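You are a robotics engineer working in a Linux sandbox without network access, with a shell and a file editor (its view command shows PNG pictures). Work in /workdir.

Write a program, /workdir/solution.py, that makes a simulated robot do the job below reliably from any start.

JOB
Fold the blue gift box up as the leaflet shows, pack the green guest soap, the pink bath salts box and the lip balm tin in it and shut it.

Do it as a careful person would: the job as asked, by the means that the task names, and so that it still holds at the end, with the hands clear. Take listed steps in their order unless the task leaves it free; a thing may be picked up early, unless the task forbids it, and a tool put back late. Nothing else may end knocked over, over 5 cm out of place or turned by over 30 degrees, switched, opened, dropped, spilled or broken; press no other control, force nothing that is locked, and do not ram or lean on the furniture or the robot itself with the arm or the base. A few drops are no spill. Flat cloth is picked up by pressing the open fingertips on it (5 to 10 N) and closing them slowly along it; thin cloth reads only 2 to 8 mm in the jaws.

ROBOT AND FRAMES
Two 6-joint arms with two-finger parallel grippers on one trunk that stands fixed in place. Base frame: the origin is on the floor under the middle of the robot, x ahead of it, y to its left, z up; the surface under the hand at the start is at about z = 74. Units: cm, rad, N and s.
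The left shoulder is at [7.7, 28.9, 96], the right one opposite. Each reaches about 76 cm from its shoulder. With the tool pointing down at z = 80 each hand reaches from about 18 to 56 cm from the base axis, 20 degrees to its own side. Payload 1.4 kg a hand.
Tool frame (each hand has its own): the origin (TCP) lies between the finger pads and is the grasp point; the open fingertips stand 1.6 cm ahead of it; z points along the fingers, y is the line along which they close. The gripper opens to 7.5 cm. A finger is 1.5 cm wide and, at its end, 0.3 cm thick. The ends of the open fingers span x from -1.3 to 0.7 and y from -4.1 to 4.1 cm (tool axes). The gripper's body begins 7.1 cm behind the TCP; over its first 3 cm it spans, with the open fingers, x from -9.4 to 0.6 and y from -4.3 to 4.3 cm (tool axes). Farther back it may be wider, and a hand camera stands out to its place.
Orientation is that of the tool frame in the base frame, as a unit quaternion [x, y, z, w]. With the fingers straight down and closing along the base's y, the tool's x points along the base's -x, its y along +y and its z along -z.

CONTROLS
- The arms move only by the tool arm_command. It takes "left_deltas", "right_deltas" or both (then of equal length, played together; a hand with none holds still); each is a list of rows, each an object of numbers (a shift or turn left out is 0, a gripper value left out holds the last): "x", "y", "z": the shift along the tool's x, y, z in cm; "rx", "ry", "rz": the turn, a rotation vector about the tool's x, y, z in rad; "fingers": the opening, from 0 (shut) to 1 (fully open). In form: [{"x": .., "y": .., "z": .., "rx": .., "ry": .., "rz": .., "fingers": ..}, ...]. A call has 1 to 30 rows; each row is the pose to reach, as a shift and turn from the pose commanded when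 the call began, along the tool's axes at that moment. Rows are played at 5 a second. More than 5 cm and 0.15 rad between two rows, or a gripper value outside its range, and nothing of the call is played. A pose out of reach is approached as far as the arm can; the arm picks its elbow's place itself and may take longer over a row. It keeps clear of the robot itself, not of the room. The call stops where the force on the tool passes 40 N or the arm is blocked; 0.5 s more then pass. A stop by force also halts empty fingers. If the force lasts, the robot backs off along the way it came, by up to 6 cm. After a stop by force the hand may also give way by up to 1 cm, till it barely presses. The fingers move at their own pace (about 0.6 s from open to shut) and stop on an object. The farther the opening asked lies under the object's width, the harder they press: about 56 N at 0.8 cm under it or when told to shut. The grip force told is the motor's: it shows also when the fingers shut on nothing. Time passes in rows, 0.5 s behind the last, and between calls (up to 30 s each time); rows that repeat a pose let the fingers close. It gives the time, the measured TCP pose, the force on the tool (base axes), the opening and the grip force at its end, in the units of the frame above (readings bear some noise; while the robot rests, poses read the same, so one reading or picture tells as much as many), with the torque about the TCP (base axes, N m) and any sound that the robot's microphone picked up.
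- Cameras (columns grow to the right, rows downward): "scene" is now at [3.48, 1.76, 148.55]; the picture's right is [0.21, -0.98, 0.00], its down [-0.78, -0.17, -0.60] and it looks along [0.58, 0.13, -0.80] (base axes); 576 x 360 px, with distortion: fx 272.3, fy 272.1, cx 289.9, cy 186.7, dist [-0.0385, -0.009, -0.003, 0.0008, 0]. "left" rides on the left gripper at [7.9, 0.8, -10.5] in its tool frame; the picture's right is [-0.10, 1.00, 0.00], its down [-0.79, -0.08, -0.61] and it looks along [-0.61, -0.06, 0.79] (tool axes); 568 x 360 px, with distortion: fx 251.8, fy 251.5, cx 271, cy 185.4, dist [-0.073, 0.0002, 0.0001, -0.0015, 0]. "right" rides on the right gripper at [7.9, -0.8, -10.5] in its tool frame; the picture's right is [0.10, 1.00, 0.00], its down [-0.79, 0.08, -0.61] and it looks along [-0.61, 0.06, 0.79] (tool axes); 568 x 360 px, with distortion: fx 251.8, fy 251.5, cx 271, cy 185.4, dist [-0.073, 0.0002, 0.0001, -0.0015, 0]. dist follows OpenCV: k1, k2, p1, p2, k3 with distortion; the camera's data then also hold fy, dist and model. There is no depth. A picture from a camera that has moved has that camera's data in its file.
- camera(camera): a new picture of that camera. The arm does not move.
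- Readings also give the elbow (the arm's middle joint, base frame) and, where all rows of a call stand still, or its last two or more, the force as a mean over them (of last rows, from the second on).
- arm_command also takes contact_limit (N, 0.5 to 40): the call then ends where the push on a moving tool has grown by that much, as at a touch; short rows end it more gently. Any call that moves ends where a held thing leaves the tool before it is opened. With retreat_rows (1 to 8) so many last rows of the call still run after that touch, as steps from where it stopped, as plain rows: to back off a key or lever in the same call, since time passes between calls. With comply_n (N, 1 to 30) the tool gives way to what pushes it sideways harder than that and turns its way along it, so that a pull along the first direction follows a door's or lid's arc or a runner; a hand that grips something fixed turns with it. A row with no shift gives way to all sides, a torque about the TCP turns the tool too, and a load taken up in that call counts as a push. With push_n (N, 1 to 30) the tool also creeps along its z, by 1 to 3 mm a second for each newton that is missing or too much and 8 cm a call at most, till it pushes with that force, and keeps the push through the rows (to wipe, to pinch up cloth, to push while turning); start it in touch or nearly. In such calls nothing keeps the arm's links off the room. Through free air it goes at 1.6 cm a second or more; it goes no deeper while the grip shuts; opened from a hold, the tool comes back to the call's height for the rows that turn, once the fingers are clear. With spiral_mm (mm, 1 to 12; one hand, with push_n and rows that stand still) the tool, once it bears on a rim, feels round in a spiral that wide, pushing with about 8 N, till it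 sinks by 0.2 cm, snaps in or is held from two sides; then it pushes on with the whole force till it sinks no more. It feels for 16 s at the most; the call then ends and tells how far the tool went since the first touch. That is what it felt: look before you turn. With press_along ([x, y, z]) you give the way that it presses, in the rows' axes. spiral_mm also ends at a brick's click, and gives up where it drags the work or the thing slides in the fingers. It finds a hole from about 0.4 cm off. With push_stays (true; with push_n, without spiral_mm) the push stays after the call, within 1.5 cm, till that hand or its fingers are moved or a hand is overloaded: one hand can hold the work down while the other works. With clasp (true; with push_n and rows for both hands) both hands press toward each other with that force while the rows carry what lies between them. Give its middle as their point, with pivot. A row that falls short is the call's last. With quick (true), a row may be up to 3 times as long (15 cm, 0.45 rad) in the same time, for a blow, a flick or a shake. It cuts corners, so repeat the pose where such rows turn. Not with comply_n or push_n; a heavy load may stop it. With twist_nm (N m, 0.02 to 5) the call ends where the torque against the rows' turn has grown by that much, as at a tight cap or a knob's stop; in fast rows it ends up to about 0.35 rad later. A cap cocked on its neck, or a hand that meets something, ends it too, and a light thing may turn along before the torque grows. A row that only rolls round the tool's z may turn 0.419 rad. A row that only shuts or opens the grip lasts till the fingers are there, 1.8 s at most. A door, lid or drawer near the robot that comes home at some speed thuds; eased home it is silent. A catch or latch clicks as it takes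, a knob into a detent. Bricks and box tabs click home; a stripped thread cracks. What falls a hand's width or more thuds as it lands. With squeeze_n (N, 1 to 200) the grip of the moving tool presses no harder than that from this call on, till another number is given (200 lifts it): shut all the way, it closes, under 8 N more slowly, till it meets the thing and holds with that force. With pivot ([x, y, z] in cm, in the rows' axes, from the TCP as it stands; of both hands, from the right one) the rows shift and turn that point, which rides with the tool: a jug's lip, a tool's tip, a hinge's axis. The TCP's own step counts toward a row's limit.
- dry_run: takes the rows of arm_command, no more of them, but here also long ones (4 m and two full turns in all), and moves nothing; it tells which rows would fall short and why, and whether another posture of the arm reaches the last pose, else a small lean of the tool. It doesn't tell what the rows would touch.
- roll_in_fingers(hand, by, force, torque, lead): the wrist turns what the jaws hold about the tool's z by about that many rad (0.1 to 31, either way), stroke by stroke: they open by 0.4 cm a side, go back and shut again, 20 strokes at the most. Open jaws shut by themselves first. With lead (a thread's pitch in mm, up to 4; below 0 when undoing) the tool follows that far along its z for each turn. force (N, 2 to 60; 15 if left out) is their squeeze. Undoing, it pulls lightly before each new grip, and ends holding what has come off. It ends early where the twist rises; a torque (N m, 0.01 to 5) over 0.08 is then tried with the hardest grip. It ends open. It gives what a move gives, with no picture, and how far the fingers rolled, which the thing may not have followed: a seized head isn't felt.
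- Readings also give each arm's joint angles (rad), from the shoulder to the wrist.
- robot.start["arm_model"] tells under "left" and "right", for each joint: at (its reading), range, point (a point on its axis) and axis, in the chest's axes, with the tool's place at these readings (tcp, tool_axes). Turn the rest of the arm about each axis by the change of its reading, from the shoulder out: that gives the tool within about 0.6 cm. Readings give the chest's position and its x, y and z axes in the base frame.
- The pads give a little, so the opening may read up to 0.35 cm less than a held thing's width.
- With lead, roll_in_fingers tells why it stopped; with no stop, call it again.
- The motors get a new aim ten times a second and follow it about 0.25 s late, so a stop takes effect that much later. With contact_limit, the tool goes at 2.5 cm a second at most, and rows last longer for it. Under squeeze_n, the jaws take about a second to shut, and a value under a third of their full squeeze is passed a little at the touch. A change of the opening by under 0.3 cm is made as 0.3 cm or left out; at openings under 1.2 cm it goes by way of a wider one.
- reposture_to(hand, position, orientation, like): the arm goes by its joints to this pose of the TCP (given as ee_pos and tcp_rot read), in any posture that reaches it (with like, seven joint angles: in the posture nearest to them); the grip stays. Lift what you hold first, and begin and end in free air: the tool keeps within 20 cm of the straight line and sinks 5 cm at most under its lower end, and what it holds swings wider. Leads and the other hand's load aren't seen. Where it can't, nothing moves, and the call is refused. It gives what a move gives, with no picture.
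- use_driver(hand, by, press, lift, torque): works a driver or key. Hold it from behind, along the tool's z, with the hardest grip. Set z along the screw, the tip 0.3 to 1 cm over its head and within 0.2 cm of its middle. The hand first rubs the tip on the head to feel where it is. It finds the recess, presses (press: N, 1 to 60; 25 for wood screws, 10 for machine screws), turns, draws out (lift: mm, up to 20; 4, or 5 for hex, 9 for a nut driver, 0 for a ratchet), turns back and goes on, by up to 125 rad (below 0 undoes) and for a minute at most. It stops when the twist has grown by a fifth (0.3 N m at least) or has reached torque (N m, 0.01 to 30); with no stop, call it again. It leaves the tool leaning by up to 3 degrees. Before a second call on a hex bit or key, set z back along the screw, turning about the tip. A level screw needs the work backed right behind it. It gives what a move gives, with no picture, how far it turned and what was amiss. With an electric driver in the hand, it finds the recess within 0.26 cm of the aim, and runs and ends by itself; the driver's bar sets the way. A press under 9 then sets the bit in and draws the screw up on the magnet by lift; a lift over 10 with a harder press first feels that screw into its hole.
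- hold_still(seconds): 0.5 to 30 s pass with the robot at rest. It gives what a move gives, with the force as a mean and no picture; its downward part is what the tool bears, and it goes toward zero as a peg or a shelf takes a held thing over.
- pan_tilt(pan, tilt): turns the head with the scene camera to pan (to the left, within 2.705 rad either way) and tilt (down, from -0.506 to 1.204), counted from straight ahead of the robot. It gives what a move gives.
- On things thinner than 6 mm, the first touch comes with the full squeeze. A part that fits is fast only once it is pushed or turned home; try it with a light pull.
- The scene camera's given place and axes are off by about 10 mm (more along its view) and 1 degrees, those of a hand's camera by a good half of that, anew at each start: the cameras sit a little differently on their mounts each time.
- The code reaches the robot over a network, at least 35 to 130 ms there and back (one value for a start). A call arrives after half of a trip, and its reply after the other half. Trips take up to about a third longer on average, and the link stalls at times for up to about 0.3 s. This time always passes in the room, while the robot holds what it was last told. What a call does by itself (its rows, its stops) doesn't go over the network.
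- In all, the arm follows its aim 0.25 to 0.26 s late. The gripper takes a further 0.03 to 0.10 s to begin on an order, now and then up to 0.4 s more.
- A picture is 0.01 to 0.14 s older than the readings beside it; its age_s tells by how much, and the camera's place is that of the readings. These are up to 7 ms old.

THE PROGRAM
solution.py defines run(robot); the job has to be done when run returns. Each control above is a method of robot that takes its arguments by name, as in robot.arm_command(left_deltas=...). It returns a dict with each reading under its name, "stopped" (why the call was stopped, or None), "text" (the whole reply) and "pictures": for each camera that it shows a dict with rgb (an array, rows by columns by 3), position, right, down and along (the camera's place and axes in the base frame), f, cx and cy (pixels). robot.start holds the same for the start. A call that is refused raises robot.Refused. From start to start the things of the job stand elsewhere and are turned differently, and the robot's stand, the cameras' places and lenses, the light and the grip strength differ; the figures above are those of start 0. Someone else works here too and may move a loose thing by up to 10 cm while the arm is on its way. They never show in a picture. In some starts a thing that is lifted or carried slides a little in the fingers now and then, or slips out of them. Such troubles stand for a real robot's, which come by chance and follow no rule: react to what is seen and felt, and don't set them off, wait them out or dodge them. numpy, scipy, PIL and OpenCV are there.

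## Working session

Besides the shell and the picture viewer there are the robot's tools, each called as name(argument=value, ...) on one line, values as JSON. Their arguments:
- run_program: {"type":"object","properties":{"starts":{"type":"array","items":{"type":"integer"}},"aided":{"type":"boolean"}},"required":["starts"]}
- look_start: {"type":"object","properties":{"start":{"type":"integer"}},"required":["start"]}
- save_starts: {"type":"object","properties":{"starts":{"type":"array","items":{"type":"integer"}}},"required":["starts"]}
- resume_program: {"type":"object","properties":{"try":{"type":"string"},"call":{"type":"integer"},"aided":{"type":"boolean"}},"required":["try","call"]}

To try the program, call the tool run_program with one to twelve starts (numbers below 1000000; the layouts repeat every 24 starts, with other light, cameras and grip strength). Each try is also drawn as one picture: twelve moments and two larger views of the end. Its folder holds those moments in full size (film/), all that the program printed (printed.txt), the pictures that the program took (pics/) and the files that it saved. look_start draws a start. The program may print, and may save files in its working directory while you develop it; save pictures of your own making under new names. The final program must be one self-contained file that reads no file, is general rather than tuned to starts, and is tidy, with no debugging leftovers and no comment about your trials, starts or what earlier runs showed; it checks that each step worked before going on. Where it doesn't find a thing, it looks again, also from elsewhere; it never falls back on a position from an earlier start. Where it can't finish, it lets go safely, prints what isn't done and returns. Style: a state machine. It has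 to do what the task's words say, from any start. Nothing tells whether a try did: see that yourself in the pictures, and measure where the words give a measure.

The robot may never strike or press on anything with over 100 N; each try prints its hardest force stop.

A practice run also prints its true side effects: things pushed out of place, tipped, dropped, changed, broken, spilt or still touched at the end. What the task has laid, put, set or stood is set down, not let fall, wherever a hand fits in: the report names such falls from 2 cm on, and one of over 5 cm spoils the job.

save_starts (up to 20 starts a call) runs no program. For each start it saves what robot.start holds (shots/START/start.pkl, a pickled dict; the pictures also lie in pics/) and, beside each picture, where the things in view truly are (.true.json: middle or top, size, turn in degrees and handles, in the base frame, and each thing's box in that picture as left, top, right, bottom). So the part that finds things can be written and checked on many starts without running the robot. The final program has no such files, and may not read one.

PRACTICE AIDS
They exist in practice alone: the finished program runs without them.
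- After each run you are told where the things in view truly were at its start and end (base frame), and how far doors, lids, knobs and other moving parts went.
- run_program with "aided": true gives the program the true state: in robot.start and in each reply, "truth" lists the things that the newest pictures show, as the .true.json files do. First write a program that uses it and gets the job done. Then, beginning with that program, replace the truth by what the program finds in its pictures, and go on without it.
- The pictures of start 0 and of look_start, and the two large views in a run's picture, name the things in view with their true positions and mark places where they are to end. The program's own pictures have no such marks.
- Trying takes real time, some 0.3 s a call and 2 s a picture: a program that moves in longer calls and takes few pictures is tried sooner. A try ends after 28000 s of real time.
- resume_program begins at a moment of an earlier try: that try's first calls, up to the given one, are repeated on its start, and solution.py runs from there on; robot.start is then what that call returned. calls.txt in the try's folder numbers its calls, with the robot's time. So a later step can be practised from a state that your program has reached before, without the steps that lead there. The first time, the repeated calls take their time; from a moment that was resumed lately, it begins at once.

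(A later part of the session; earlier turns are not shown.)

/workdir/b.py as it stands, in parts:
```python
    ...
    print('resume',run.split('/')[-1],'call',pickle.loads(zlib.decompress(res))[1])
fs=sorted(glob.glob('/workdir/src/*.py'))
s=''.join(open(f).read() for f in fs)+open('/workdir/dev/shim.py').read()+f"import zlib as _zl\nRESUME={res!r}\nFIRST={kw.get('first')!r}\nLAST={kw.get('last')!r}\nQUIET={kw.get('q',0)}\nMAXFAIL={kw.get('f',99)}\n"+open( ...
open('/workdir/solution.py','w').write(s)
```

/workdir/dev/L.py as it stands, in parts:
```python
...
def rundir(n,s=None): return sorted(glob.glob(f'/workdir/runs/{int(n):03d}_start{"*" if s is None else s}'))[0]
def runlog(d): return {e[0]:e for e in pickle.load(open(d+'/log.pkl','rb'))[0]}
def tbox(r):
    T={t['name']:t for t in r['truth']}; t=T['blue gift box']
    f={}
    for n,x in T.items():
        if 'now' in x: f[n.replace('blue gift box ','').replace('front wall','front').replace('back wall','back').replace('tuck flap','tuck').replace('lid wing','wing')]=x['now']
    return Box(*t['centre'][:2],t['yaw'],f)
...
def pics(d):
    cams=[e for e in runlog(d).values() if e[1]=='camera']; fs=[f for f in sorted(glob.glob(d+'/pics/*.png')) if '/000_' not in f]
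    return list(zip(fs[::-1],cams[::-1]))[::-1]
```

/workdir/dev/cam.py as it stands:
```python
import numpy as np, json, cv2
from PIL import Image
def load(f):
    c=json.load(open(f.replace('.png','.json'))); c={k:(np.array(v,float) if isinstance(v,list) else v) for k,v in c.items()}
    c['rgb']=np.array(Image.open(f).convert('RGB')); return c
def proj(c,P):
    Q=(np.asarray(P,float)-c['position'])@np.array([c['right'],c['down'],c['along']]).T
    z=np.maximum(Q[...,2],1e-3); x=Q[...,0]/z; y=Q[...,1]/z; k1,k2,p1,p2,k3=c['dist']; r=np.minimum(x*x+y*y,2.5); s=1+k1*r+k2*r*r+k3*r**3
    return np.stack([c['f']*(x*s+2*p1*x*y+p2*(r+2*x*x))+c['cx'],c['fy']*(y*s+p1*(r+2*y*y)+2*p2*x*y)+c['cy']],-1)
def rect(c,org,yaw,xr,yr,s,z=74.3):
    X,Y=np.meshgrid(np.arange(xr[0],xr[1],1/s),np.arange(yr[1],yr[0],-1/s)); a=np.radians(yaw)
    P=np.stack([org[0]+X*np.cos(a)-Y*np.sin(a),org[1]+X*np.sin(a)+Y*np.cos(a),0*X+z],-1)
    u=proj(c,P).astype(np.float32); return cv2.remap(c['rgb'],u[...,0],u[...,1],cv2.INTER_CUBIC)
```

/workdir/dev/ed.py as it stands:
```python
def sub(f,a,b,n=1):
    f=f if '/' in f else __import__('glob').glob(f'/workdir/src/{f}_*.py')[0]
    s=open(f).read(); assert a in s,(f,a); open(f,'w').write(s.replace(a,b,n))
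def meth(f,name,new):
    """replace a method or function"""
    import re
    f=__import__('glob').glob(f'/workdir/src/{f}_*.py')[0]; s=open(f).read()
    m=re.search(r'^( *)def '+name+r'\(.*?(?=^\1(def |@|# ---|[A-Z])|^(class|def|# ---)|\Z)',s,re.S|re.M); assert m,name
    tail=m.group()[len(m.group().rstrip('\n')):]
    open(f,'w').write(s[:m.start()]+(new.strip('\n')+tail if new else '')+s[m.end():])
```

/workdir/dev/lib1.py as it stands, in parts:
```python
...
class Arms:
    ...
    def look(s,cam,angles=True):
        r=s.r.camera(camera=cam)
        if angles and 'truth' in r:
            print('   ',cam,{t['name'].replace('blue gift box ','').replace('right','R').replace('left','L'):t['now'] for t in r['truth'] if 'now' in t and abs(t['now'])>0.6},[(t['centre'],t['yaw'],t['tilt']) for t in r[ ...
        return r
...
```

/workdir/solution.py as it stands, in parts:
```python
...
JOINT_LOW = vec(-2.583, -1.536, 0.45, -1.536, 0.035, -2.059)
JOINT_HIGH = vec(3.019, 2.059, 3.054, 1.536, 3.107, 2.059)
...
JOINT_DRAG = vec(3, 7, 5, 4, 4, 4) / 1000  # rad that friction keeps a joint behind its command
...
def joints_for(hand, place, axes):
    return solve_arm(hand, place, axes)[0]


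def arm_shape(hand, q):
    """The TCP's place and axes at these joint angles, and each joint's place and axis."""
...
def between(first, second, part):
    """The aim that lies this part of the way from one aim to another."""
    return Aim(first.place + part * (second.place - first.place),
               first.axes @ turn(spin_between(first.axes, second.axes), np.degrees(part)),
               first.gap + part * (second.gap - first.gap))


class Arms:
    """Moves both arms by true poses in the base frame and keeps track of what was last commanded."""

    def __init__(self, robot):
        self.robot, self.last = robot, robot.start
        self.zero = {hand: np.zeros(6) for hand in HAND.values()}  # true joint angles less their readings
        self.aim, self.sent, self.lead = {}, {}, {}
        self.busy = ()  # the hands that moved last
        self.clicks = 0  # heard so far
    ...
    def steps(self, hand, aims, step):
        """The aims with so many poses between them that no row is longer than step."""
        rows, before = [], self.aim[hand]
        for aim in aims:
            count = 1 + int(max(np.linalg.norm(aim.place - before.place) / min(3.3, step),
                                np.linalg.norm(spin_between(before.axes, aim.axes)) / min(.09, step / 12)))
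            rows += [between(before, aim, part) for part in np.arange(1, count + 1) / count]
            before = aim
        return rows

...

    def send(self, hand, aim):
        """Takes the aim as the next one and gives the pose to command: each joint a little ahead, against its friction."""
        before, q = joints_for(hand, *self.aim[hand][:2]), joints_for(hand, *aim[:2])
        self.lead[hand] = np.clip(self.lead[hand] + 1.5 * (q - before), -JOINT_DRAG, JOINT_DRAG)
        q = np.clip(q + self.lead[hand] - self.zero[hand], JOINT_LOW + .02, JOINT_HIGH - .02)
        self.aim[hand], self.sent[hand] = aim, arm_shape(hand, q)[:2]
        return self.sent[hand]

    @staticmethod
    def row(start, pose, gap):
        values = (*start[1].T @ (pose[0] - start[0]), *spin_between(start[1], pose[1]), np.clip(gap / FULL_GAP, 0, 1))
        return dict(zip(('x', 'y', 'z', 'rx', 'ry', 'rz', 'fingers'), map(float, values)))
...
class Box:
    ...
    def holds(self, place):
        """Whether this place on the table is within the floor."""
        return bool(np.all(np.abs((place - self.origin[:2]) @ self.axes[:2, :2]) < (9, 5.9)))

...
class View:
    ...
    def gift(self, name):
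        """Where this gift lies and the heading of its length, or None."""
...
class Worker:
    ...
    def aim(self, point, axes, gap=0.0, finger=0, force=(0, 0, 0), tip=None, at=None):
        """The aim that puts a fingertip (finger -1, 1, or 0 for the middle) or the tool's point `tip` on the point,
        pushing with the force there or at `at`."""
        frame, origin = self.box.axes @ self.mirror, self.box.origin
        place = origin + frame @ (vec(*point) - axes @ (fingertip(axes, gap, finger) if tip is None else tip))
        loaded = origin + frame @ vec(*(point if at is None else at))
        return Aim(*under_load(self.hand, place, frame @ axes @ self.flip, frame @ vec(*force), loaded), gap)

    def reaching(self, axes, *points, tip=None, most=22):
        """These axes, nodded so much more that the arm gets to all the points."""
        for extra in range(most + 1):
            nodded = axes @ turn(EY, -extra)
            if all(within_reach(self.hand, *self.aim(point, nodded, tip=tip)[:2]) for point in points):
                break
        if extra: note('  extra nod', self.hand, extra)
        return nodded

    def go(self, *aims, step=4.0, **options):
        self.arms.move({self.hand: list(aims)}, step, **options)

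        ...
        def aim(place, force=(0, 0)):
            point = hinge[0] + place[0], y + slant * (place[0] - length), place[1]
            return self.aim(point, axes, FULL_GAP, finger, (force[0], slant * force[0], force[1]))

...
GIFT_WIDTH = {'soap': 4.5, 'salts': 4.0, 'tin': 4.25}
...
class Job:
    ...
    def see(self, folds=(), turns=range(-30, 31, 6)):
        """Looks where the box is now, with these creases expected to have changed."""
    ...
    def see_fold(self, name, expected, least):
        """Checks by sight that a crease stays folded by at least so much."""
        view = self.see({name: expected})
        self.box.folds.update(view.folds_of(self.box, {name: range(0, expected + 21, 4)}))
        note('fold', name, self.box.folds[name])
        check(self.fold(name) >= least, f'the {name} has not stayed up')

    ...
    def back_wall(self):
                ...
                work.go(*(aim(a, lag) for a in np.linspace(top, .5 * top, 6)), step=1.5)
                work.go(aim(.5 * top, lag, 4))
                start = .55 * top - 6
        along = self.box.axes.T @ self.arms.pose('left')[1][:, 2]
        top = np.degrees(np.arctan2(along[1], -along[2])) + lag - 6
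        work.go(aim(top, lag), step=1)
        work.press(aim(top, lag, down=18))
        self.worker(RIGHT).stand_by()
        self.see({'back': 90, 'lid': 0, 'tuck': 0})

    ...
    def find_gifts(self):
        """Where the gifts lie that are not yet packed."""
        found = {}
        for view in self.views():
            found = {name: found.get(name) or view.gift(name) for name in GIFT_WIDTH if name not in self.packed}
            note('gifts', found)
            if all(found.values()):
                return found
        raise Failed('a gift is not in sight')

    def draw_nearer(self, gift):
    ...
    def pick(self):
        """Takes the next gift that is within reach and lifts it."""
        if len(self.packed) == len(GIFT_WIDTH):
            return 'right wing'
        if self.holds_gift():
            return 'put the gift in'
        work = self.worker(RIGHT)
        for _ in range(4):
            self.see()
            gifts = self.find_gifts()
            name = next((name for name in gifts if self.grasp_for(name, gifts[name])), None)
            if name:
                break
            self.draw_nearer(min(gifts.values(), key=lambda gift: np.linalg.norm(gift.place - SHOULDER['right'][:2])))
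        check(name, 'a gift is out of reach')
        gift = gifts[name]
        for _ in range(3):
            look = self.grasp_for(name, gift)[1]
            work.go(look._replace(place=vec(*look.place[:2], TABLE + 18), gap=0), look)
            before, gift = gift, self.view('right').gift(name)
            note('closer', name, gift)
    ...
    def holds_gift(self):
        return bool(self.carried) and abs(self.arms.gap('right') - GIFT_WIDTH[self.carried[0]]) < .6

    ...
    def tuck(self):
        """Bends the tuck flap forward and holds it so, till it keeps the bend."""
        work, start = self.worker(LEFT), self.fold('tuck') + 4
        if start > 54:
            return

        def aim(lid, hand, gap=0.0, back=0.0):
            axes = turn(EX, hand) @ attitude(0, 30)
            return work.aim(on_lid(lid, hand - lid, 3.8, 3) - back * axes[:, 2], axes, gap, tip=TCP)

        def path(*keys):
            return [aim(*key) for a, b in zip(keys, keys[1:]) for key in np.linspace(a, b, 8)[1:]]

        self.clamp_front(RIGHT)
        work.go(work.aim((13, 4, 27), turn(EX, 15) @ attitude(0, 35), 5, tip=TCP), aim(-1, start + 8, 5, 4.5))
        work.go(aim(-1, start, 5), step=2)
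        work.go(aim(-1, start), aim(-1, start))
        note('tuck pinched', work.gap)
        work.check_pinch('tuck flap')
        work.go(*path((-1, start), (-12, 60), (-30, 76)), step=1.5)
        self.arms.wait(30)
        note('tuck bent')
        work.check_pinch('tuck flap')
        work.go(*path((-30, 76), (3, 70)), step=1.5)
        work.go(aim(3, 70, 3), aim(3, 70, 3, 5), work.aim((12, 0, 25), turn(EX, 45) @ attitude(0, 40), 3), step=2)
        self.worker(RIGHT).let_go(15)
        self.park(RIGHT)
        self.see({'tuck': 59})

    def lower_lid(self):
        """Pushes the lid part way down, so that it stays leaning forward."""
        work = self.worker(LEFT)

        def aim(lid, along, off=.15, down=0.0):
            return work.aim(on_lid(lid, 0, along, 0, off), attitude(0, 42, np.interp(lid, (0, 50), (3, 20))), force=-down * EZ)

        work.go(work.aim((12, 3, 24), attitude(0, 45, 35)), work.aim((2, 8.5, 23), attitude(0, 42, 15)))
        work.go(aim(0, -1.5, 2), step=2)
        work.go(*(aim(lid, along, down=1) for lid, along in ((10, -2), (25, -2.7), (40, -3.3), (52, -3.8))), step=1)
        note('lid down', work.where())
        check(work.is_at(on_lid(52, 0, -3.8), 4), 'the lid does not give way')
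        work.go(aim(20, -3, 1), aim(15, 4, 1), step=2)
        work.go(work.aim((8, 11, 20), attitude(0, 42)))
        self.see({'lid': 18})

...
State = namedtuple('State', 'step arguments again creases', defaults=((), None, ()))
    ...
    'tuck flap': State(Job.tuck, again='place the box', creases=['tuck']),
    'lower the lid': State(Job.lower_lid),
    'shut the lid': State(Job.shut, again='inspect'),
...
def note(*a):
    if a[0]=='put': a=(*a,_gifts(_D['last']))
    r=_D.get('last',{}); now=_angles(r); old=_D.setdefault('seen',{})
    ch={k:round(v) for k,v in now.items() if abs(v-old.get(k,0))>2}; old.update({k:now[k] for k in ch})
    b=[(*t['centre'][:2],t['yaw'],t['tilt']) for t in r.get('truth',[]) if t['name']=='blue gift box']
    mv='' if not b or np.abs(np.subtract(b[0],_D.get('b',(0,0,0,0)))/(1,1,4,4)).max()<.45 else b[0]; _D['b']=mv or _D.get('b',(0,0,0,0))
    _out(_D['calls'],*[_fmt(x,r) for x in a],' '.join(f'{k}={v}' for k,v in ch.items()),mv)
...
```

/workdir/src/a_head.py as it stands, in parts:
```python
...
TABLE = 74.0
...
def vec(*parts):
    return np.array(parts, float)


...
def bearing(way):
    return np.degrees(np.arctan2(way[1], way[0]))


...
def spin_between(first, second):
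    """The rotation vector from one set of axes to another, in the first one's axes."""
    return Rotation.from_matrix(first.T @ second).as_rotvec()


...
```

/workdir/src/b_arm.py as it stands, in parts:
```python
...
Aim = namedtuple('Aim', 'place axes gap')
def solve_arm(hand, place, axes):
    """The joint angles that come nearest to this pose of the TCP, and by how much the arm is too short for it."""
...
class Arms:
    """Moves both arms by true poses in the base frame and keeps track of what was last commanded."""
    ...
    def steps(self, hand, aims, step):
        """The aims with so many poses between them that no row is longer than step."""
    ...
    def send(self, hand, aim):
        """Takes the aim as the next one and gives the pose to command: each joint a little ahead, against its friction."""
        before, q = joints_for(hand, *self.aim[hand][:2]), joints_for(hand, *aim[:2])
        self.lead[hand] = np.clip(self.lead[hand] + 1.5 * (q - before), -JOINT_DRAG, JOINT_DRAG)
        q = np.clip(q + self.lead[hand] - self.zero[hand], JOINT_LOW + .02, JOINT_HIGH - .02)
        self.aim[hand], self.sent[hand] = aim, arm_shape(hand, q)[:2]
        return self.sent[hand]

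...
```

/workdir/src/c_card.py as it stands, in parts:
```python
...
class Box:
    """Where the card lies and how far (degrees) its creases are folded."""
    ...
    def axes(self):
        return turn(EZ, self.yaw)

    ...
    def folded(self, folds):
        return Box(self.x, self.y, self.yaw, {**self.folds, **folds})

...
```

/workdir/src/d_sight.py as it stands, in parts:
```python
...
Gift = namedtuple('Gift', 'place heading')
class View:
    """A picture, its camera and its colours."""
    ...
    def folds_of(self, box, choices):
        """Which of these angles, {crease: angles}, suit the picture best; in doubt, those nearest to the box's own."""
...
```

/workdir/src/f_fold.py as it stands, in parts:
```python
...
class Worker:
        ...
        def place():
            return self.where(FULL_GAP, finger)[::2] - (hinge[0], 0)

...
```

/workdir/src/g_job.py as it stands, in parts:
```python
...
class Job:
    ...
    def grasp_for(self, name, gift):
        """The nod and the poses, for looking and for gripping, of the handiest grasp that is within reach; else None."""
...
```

View /workdir/runs/088_start80/film.png

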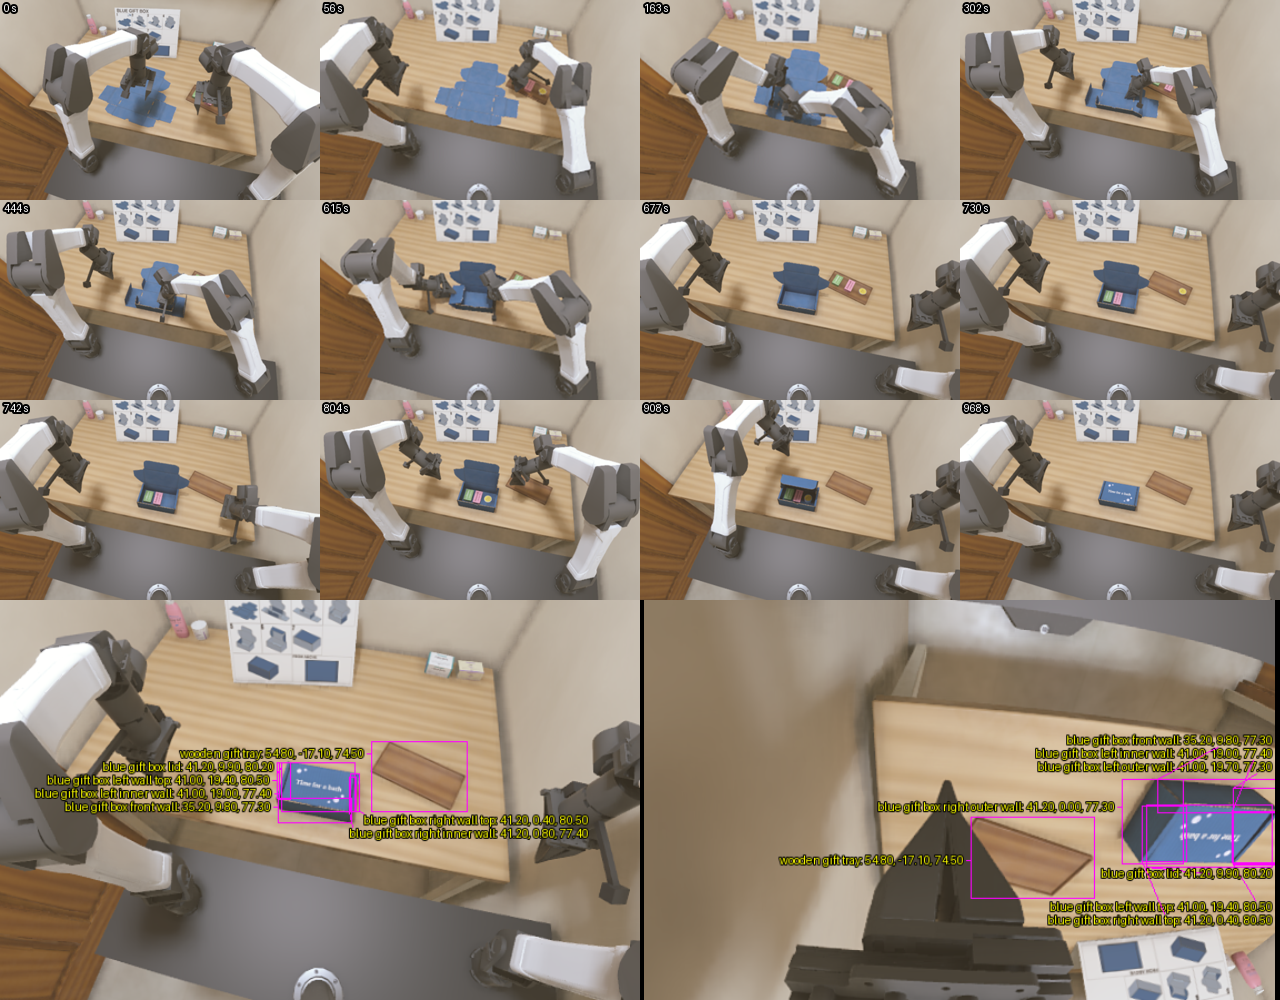

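```bash
cd /workdir; python3 - <<'E'
exec(open('/workdir/dev/L.py').read())
for s,nm,cs in ((83,'tin',(370,372,373,374,375,376,377,378,394,398,399)),(85,'salts',(351,353,354,355,356,357,358,359,375,379,380))):
    L=runlog(rundir(88,s))
    for c in cs:
        r=L[c][3]; t=[t for t in r['truth'] if nm in t['name'] and 'goal' not in t['name']]
        print(s,c,L[c][1][:6],[(x['centre'],x['yaw']) for x in t],r.get('right_ee_pos'),r.get('right_finger_gap'),r.get('right_wrist_force'),r.get('right_gripper_force'),r.get('time_s'),r.get('heard'))
E
python3 dev/sh.py 88:82 101 121 front,Lbe | cut -c1-170
```

```text
83 370 camera [([48.2, -34.7, 75.3], -4.0)] None None None None None None
83 372 camera [([48.2, -34.7, 75.3], -4.0)] None None None None None None
83 373 arm_co [([50.4, -28.5, 75.3], -7.0)] [47.78, -34.43, 79.76] 7.49 [-3.0, 0.8, 0.8] 0.0 728.2 None
83 374 arm_co [([50.4, -28.5, 75.3], -7.0)] [47.68, -34.49, 75.76] 7.49 [-1.1, 0.9, 1.1] 0.0 729.5 None
83 375 arm_co [([50.4, -28.5, 75.3], -7.0)] [47.56, -34.51, 75.65] 0.0 [0.5, 0.4, -0.9] 9.8 733.7 None
83 376 arm_co [([50.4, -28.5, 75.3], -7.0)] [47.46, -34.53, 75.52] 0.0 [0.2, -0.4, 1.5] 9.6 734.6 None
83 377 arm_co [([50.4, -28.5, 75.3], -7.0)] [47.46, -34.52, 75.51] 0.0 [0.4, -0.4, 0.7] 9.8 735.4 None
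83 378 arm_co [([50.4, -28.5, 75.3], -7.0)] [45.09, -34.32, 79.95] 0.0 [2.5, -1.2, -1.9] 9.9 736.7 None
83 394 camera [([50.4, -28.5, 75.3], -7.0)] None None None None None None
83 398 arm_co [([50.4, -28.5, 75.3], -7.0)] [49.87, -28.57, 75.65] 7.49 [-0.6, 0.0, 0.2] 0.0 756.6 None
83 399 arm_co [([50.3, -28.4, 75.4], -8.0)] [49.87, -28.53, 75.55] 4.25 [0.8, -0.5, 0.2] 17.1 759.1 None
85 351 camera [([53.7, -27.6, 75.4], 173.0)] None None None None None None
85 353 camera [([53.7, -27.6, 75.4], 173.0)] None None None None None None
85 354 arm_co [([54.1, -31.8, 75.4], 171.0)] [53.33, -27.46, 80.32] 7.45 [-2.8, 0.2, 0.7] 0.0 669.9 None
85 355 arm_co [([54.2, -34.0, 75.4], 174.0)] [53.24, -27.54, 76.37] 7.45 [-2.6, -0.4, 0.9] 0.0 671.1 None
85 356 arm_co [([54.2, -34.0, 75.4], 174.0)] [53.11, -27.61, 76.12] 0.0 [0.5, 0.3, 0.3] 0.1 676.4 None
85 357 arm_co [([54.2, -34.0, 75.4], 174.0)] [52.97, -27.49, 76.0] 0.0 [1.8, -0.7, 0.1] 0.0 677.2 None
85 358 arm_co [([54.2, -34.0, 75.4], 174.0)] [52.93, -27.58, 75.97] 0.0 [0.5, 0.1, -0.4] 0.0 678.0 None
85 359 arm_co [([54.2, -34.0, 75.4], 174.0)] [50.64, -27.37, 80.53] 0.0 [2.3, -0.3, -1.4] 0.0 679.1 None
85 375 camera [([54.2, -34.0, 75.4], 174.0)] None None None None None None
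85 379 arm_co [([54.2, -34.0, 75.4], 174.0)] [53.86, -34.1, 76.36] 7.5 [-1.6, 0.1, 0.5] 0.1 697.8 None
85 380 arm_co [([54.2, -34.2, 75.4], 174.0)] [53.7, -34.08, 76.07] 3.98 [0.2, 0.1, 1.0] 16.4 701.0 None
101 l [-22.6   0.1  12.9] F [ 1.  1. -0.] 0.0 r [ 1.5 -8.7  0.4] F [-0. -0.  2.] 0.0 (39.6, 10.5, -88.0, 0) 0 96
102 l [-22.6   0.1  12.9] F [-0.  1. -1.] 0.0 r [ 2.1 -9.3 -0.2] F [-1.  0. 26.] 0.0 (39.6, 10.5, -88.0, 0) 0 96
104 l [-10.3   8.    7.7] F [-0.  1. -1.] 4.46 r [ 2.1 -9.4 -0.2] F [-1. -1. 25.] 0.0 (39.6, 10.5, -88.0, 0) 0 96
105 l [-10.3   8.1   1.7] F [-0. -0. -0.] 4.46 r [ 2.1 -9.4 -0.2] F [-0. -0. 25.] 0.0 (39.6, 10.5, -88.0, 0) 0 96
106 l [-10.3   7.9   1.5] F [ 0. -0.  1.] 0.22 r [ 2.1 -9.4 -0.2] F [ 1. -0. 26.] 0.0 (39.6, 10.5, -88.0, 0) 0 90
107 l [-10.3   3.4  11.5] F [ 0.  2. -1.] 0.19 r [ 2.1 -8.6 -0.2] F [ 1. -2. 26.] 0.0 (38.8, 10.5, -88.0, 30) 30 90
108 l [-10.4   6.6   6.6] F [-0. -2.  1.] 0.19 r [ 2.1 -9.4 -0.2] F [ 0. -0. 25.] 0.0 (39.6, 10.5, -88.0, 6) 6 90
109 l [-10.4   6.6   6.6] F [0. 0. 0.] 0.19 r [ 1.9 -9.1  4.4] F [ 1.  1. -0.] 0.0 (39.6, 10.5, -88.0, 6) 7 90
110 l [-10.4   6.6   6.7] F [-0. -0.  1.] 0.19 r [ 2.  -9.2  4.5] F [-1.  0. -1.] 0.0 (39.6, 10.5, -88.0, 6) 7 90
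111 l [-10.5   7.6   5.5] F [-1. -6. 14.] 0.19 r [  1.2 -12.8   4.5] F [-1.  1.  0.] 0.0 (43.3, 9.8, -88.0, 6) 7 89
112 l [-11.2   4.7   1.9] F [-0. -1.  1.] 3.97 r [  1.2 -12.8   4.5] F [ 0. -0.  0.] 0.0 (43.3, 9.8, -88.0, 0) 7 89
113 l [-11.3   4.8  10.4] F [ 0.  0. -1.] 3.97 r [  1.1 -12.8   4.5] F [0. 0. 0.] 0.0 (43.3, 9.8, -88.0, 0) 7 89
114 l [-11.2   4.8  10.4] F [ 1.  1. -1.] 3.97 r [  1.1 -12.9   4.5] F [-1.  1.  0.] 0.0 (43.3, 9.8, -88.0, 0) 7 89
115 l [-23.5  -3.4  12.8] F [-1.  1. -1.] 0.0 r [  1.1 -12.9   4.5] F [-1.  1.  0.] 0.0 (43.3, 9.8, -88.0, 0) 7 89
116 l [-23.5  -3.4  12.8] F [ 0. -0.  0.] 0.0 r [ 2.6 -1.3 11. ] F [ 0. -2.  1.] 0.0 (43.3, 9.8, -88.0, 0) 7 89
117 l [-23.5  -3.4  12.8] F [-1. -0. -0.] 0.0 r [ 2.6 -1.2 11. ] F [-0. -1. -1.] 0.0 (43.3, 9.8, -88.0, 0) 7 89
118 l [-23.5  -3.4  12.9] F [ 0.  0. -0.] 0.0 r [ 2.7 -1.4  1.5] F [1. 0. 0.] 0.0 (43.3, 9.8, -88.0, 0) 7 89
119 l [-23.5  -3.4  12.9] F [-1.  1. -0.] 0.0 r [ 2.7 -1.5  0.3] F [ 0. -1.  1.] 0.0 (43.3, 9.8, -88.0, 0) 7 89
120 l [-23.5  -3.4  12.9] F [ 0. -0. -0.] 0.0 r [ 3.2 -1.8 -0.5] F [-1. -2. 24.] 0.0 (43.3, 9.8, -88.0, 0) 7 89
```

```bash
cd /workdir; cat > /tmp/t.py <<'E'
exec(open('/workdir/dev/L.py').read())
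import zlib
d=rundir(88,94); M=pickle.load(open(d+'/log.pkl','rb'))[1]; L=runlog(d)
name,c,aims,state=pickle.loads(zlib.decompress(M['pick a gift']))
A=Arms.__new__(Arms); A.aim={h:Aim(*a) for h,a in aims[0].items()}; A.sent,A.lead,A.zero=aims[1:4]
for hd in (-71,-72):
    A.aim={h:Aim(*a) for h,a in aims[0].items()}
    g=Gift(vec(53.8+.6,-16.9-.3),hd); nod,look,grip=Job.grasp_for(None,'soap',g)
    print(nod,bearing(look.axes[:,0]),look.place,grip.place)
    rows=A.steps('right',[look._replace(place=vec(*look.place[:2],TABLE+18)),look],4); prev=None
    for i,a in enumerate(rows):
        q,lack=solve_arm('right',*a[:2]); p=A.send('right',a)
        if prev is not None and i>14: print(i+1,q,round(lack,1),np.linalg.norm(p[0]-prev[0]).round(1),np.linalg.norm(spin_between(prev[1],p[1])).round(3))
        prev=p
E
python3 /tmp/t.py
```

```text
30 -66.97522765503577 [ 55.02 -22.17  88.28] [ 54.45 -17.61  76.54]
16 [ 0.04  0.45  1.42  1.18  1.18 -1.27] -8.3 1.5 0.086
17 [ 0.05  0.51  1.35  1.2   1.15 -1.35] -7.3 1.5 0.086
18 [ 0.05  0.57  1.27  1.24  1.13 -1.44] -6.3 1.5 0.086
19 [ 0.05  0.63  1.18  1.28  1.11 -1.52] -5.2 1.5 0.086
20 [ 0.05  0.7   1.08  1.33  1.09 -1.61] -4.1 1.5 0.087
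21 [ 0.06  0.78  0.95  1.39  1.07 -1.7 ] -2.9 1.4 0.087
22 [ 0.06  0.88  0.79  1.48  1.05 -1.79] -1.6 1.4 0.087
23 [ 0.06  1.01  0.56  1.61  1.04 -1.89] -0.3 4.0 0.156
24 [ 0.06  0.98  0.7   1.5   1.04 -1.89] -1.0 3.0 0.099
25 [ 0.06  0.97  0.8   1.42  1.04 -1.89] -1.6 1.9 0.0
30 -67.97522765503578 [ 54.93 -22.18  88.28] [ 54.44 -17.61  76.54]
16 [ 0.05  0.49  1.38  1.18  1.16 -1.31] -7.8 1.5 0.09
17 [ 0.05  0.55  1.3   1.22  1.14 -1.4 ] -6.7 1.5 0.09
18 [ 0.05  0.61  1.21  1.26  1.11 -1.49] -5.6 1.5 0.09
19 [ 0.05  0.68  1.11  1.31  1.09 -1.58] -4.4 1.5 0.09
20 [ 0.06  0.76  0.99  1.37  1.07 -1.67] -3.2 1.5 0.09
21 [ 0.06  0.86  0.83  1.45  1.05 -1.77] -1.9 1.5 0.09
22 [ 0.06  0.99  0.61  1.57  1.04 -1.87] -0.5 3.2 0.131
23 [ 0.06  0.96  0.74  1.47  1.04 -1.87] -1.2 2.3 0.064
24 [ 0.06  0.95  0.83  1.39  1.04 -1.87] -1.8 1.9 0.0
```

```bash
cd /workdir; grep -h " put " runs/088_start*/notes.txt | grep -c None; cat > /tmp/t.py <<'E'
exec(open('/workdir/dev/L.py').read())
import zlib
for d in sorted(glob.glob('/workdir/runs/088_*')):
    M={k:pickle.loads(zlib.decompress(v)) for k,v in pickle.load(open(d+'/log.pkl','rb'))[1].items()}; P=pics(d); out=[]
    for mark,name,exp in (('right outer wall','back',90),('left wing','right wing',90),('lower the lid','tuck',59),('lower the lid','left wing',90),('shut the lid','lid',18)):
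        _,c,aims,st=M[mark]; f,e=[p for p in P if p[1][0]<=c][-1]
        v=View(load(f),st['correction']['scene']); b=Box(0,0,0); vars(b).update(st['box'])
        got=v.folds_of(b,{name:range(0,exp+21,4)})[name]; got0=v.folds_of(b.folded({name:0}),{name:range(0,exp+21,4)})[name]
        out.append('%s %.0f/%d/%d true %.0f'%(name,b.folds[name],got,got0,tbox(e[3]).folds.get(name,-99)))
    print(d[-2:],' | '.join(out))
E
python3 /tmp/t.py; ls pics | head -30
```

```text
0
72 back 86/88/88 true 87 | right wing 94/92/92 true 90 | tuck 60/56/48 true 62 | left wing 95/100/100 true 90 | lid 24/24/24 true 18
77 back 87/88/88 true 87 | right wing 94/96/92 true 90 | tuck 60/56/40 true 63 | left wing 94/96/96 true 90 | lid 23/24/24 true 18
78 back 87/88/88 true 87 | right wing 95/96/92 true 90 | tuck 54/52/52 true 62 | left wing 90/92/88 true 88 | lid 23/24/24 true 17
80 back 86/84/84 true 87 | right wing 93/92/92 true 90 | tuck 56/52/40 true 62 | left wing 94/100/100 true 90 | lid 21/20/20 true 19
81 back 86/84/84 true 87 | right wing 95/96/92 true 91 | tuck 61/52/36 true 61 | left wing 94/96/96 true 90 | lid 23/24/24 true 18
82 back 86/88/88 true 86 | right wing 94/96/92 true 90 | tuck 61/52/44 true 61 | left wing 93/96/96 true 88 | lid 24/24/24 true 18
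83 back 86/88/88 true 87 | right wing 93/96/96 true 90 | tuck 60/52/44 true 62 | left wing 99/104/104 true 90 | lid 21/20/20 true 17
85 back 87/88/88 true 87 | right wing 94/96/92 true 90 | tuck 59/56/40 true 62 | left wing 94/96/96 true 90 | lid 23/24/24 true 18
86 back 86/88/88 true 87 | right wing 94/96/92 true 90 | tuck 61/56/48 true 61 | left wing 90/100/100 true 90 | lid 23/24/24 true 18
90 back 87/88/88 true 87 | right wing 95/96/92 true 90 | tuck 60/60/40 true 61 | left wing 98/104/104 true 90 | lid 25/24/24 true 18
93 back 86/88/88 true 87 | right wing 94/92/92 true 90 | tuck 61/52/40 true 62 | left wing 93/96/96 true 89 | lid 25/24/24 true 18
94 back 86/84/84 true 86 | right wing 94/96/92 true 91 | tuck 61/64/40 true 62 | left wing 94/100/100 true 88 | lid 25/24/24 true 17
```

```bash
cd /workdir; python3 - <<'E'
exec(open('/workdir/dev/ed.py').read())
meth('b','send','''
    def send(self, hand, aim):
        """Takes the aim as the next one and gives the pose to command: each joint a little ahead, against its friction,
        but within its range, and no farther from the last pose than a row can go."""
        before, q = joints_for(hand, *self.aim[hand][:2]), joints_for(hand, *aim[:2])
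        self.lead[hand] = np.clip(self.lead[hand] + 1.5 * (q - before), -JOINT_DRAG, JOINT_DRAG)
        q = np.clip(q + self.lead[hand] - self.zero[hand], JOINT_LOW + .02, JOINT_HIGH - .02)
        last, pose = Aim(*self.sent[hand], aim.gap), Aim(*arm_shape(hand, q)[:2], aim.gap)
        self.aim[hand], self.sent[hand] = aim, between(last, pose, 1 / max(1, rows_between(last, pose, 4.7, .135)))[:2]
        return self.sent[hand]
''')
sub('b','''class Arms:''','''def rows_between(first, second, shift, spin):
    """How many rows of this shift and spin it takes from one aim to another."""
    return max(np.linalg.norm(second.place - first.place) / shift, np.linalg.norm(spin_between(first.axes, second.axes)) / spin)


class Arms:''')
sub('b','''            count = 1 + int(max(np.linalg.norm(aim.place - before.place) / min(3.3, step),
                                np.linalg.norm(spin_between(before.axes, aim.axes)) / min(.09, step / 12)))
''','''            count = 1 + int(rows_between(before, aim, min(3.3, step), min(.09, step / 12)))
''')
sub('g','''        self.see({'back': 90, 'lid': 0, 'tuck': 0})''','''        self.box.folds.update(lid=0, tuck=0)
        self.see_fold('back', 90, 70)''')
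sub('g','''        self.see({'tuck': 59})''','''        self.see_fold('tuck', 59, 30)''')
sub('g','''        self.see({'lid': 18})''','''        self.see_fold('lid', 18, 8)''')
sub('h',"""State(Job.lower_lid)""","""State(Job.lower_lid, creases=['lid'])""")
sub('g','''        """Where the gifts lie that are not yet packed."""''','''        """Where the gifts lie that are not yet in the box."""''')
sub('g','''            if all(found.values()):
                return found
''','''            if all(found.values()):
                self.packed += [name for name, gift in found.items() if self.box.holds(gift.place)]
                return {name: gift for name, gift in found.items() if name not in self.packed}
''')
sub('g','''        if len(self.packed) == len(GIFT_WIDTH):
            return 'right wing'
        if self.holds_gift():''','''        if self.holds_gift():''')
sub('g','''            gifts = self.find_gifts()
''','''            gifts = self.find_gifts()
            if not gifts:
                return 'right wing'
''')
sub('f','''        if extra: note('  extra nod', self.hand, extra)
''','')
E
cat > fin.py <<'E'
#!/usr/bin/env python3
"""Writes the final solution.py: src/ without the note(...) lines."""
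import glob,re,ast
s=''.join(open(f).read() for f in sorted(glob.glob('/workdir/src/*.py')))
s=re.sub(r'^ *note\(.*\n','',s,flags=re.M).rstrip()+'\n'
assert 'note(' not in s; ast.parse(s)
open('/workdir/solution.py','w').write(s); print(len(s.splitlines()),'lines, longest',max(map(len,s.splitlines())))
E
chmod +x fin.py; ./fin.py; python3 -m pyflakes solution.py 2>&1 | head; python3 -m pylint --version 2>&1 | head -1; awk 'length>130{print FILENAME":"NR": "length}' solution.py
```

```text
1545 lines, longest 140
python3.13: No module named pyflakes
python3.13: No module named pylint
solution.py:622: 133
solution.py:643: 137
solution.py:793: 131
solution.py:975: 134
solution.py:989: 135
solution.py:1169: 140
solution.py:1434: 133
```

```bash
cd /workdir; ls; wc -l solution.py src/*; awk 'length>130{print FILENAME": "FNR": "length}' solution.py; cat fin.py
```

```text
b.py
chk.sh
dev
e.sh
fin.py
m.py
mont.py
old
p.sh
pics
runs
shots
solution.py
src
start0
tab.py
  1545 solution.py
    71 src/a_head.py
   198 src/b_arm.py
    95 src/c_card.py
   236 src/d_sight.py
    65 src/e_route.py
   161 src/f_fold.py
   698 src/g_job.py
    65 src/h_states.py
  3134 total
solution.py: 622: 133
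solution.py: 643: 137
solution.py: 793: 131
solution.py: 975: 134
solution.py: 989: 135
solution.py: 1169: 140
solution.py: 1434: 133
#!/usr/bin/env python3
"""Writes the final solution.py: src/ without the note(...) lines."""
import glob,re,ast
s=''.join(open(f).read() for f in sorted(glob.glob('/workdir/src/*.py')))
s=re.sub(r'^ *note\(.*\n','',s,flags=re.M).rstrip()+'\n'
assert 'note(' not in s; ast.parse(s)
open('/workdir/solution.py','w').write(s); print(len(s.splitlines()),'lines, longest',max(map(len,s.splitlines())))
```

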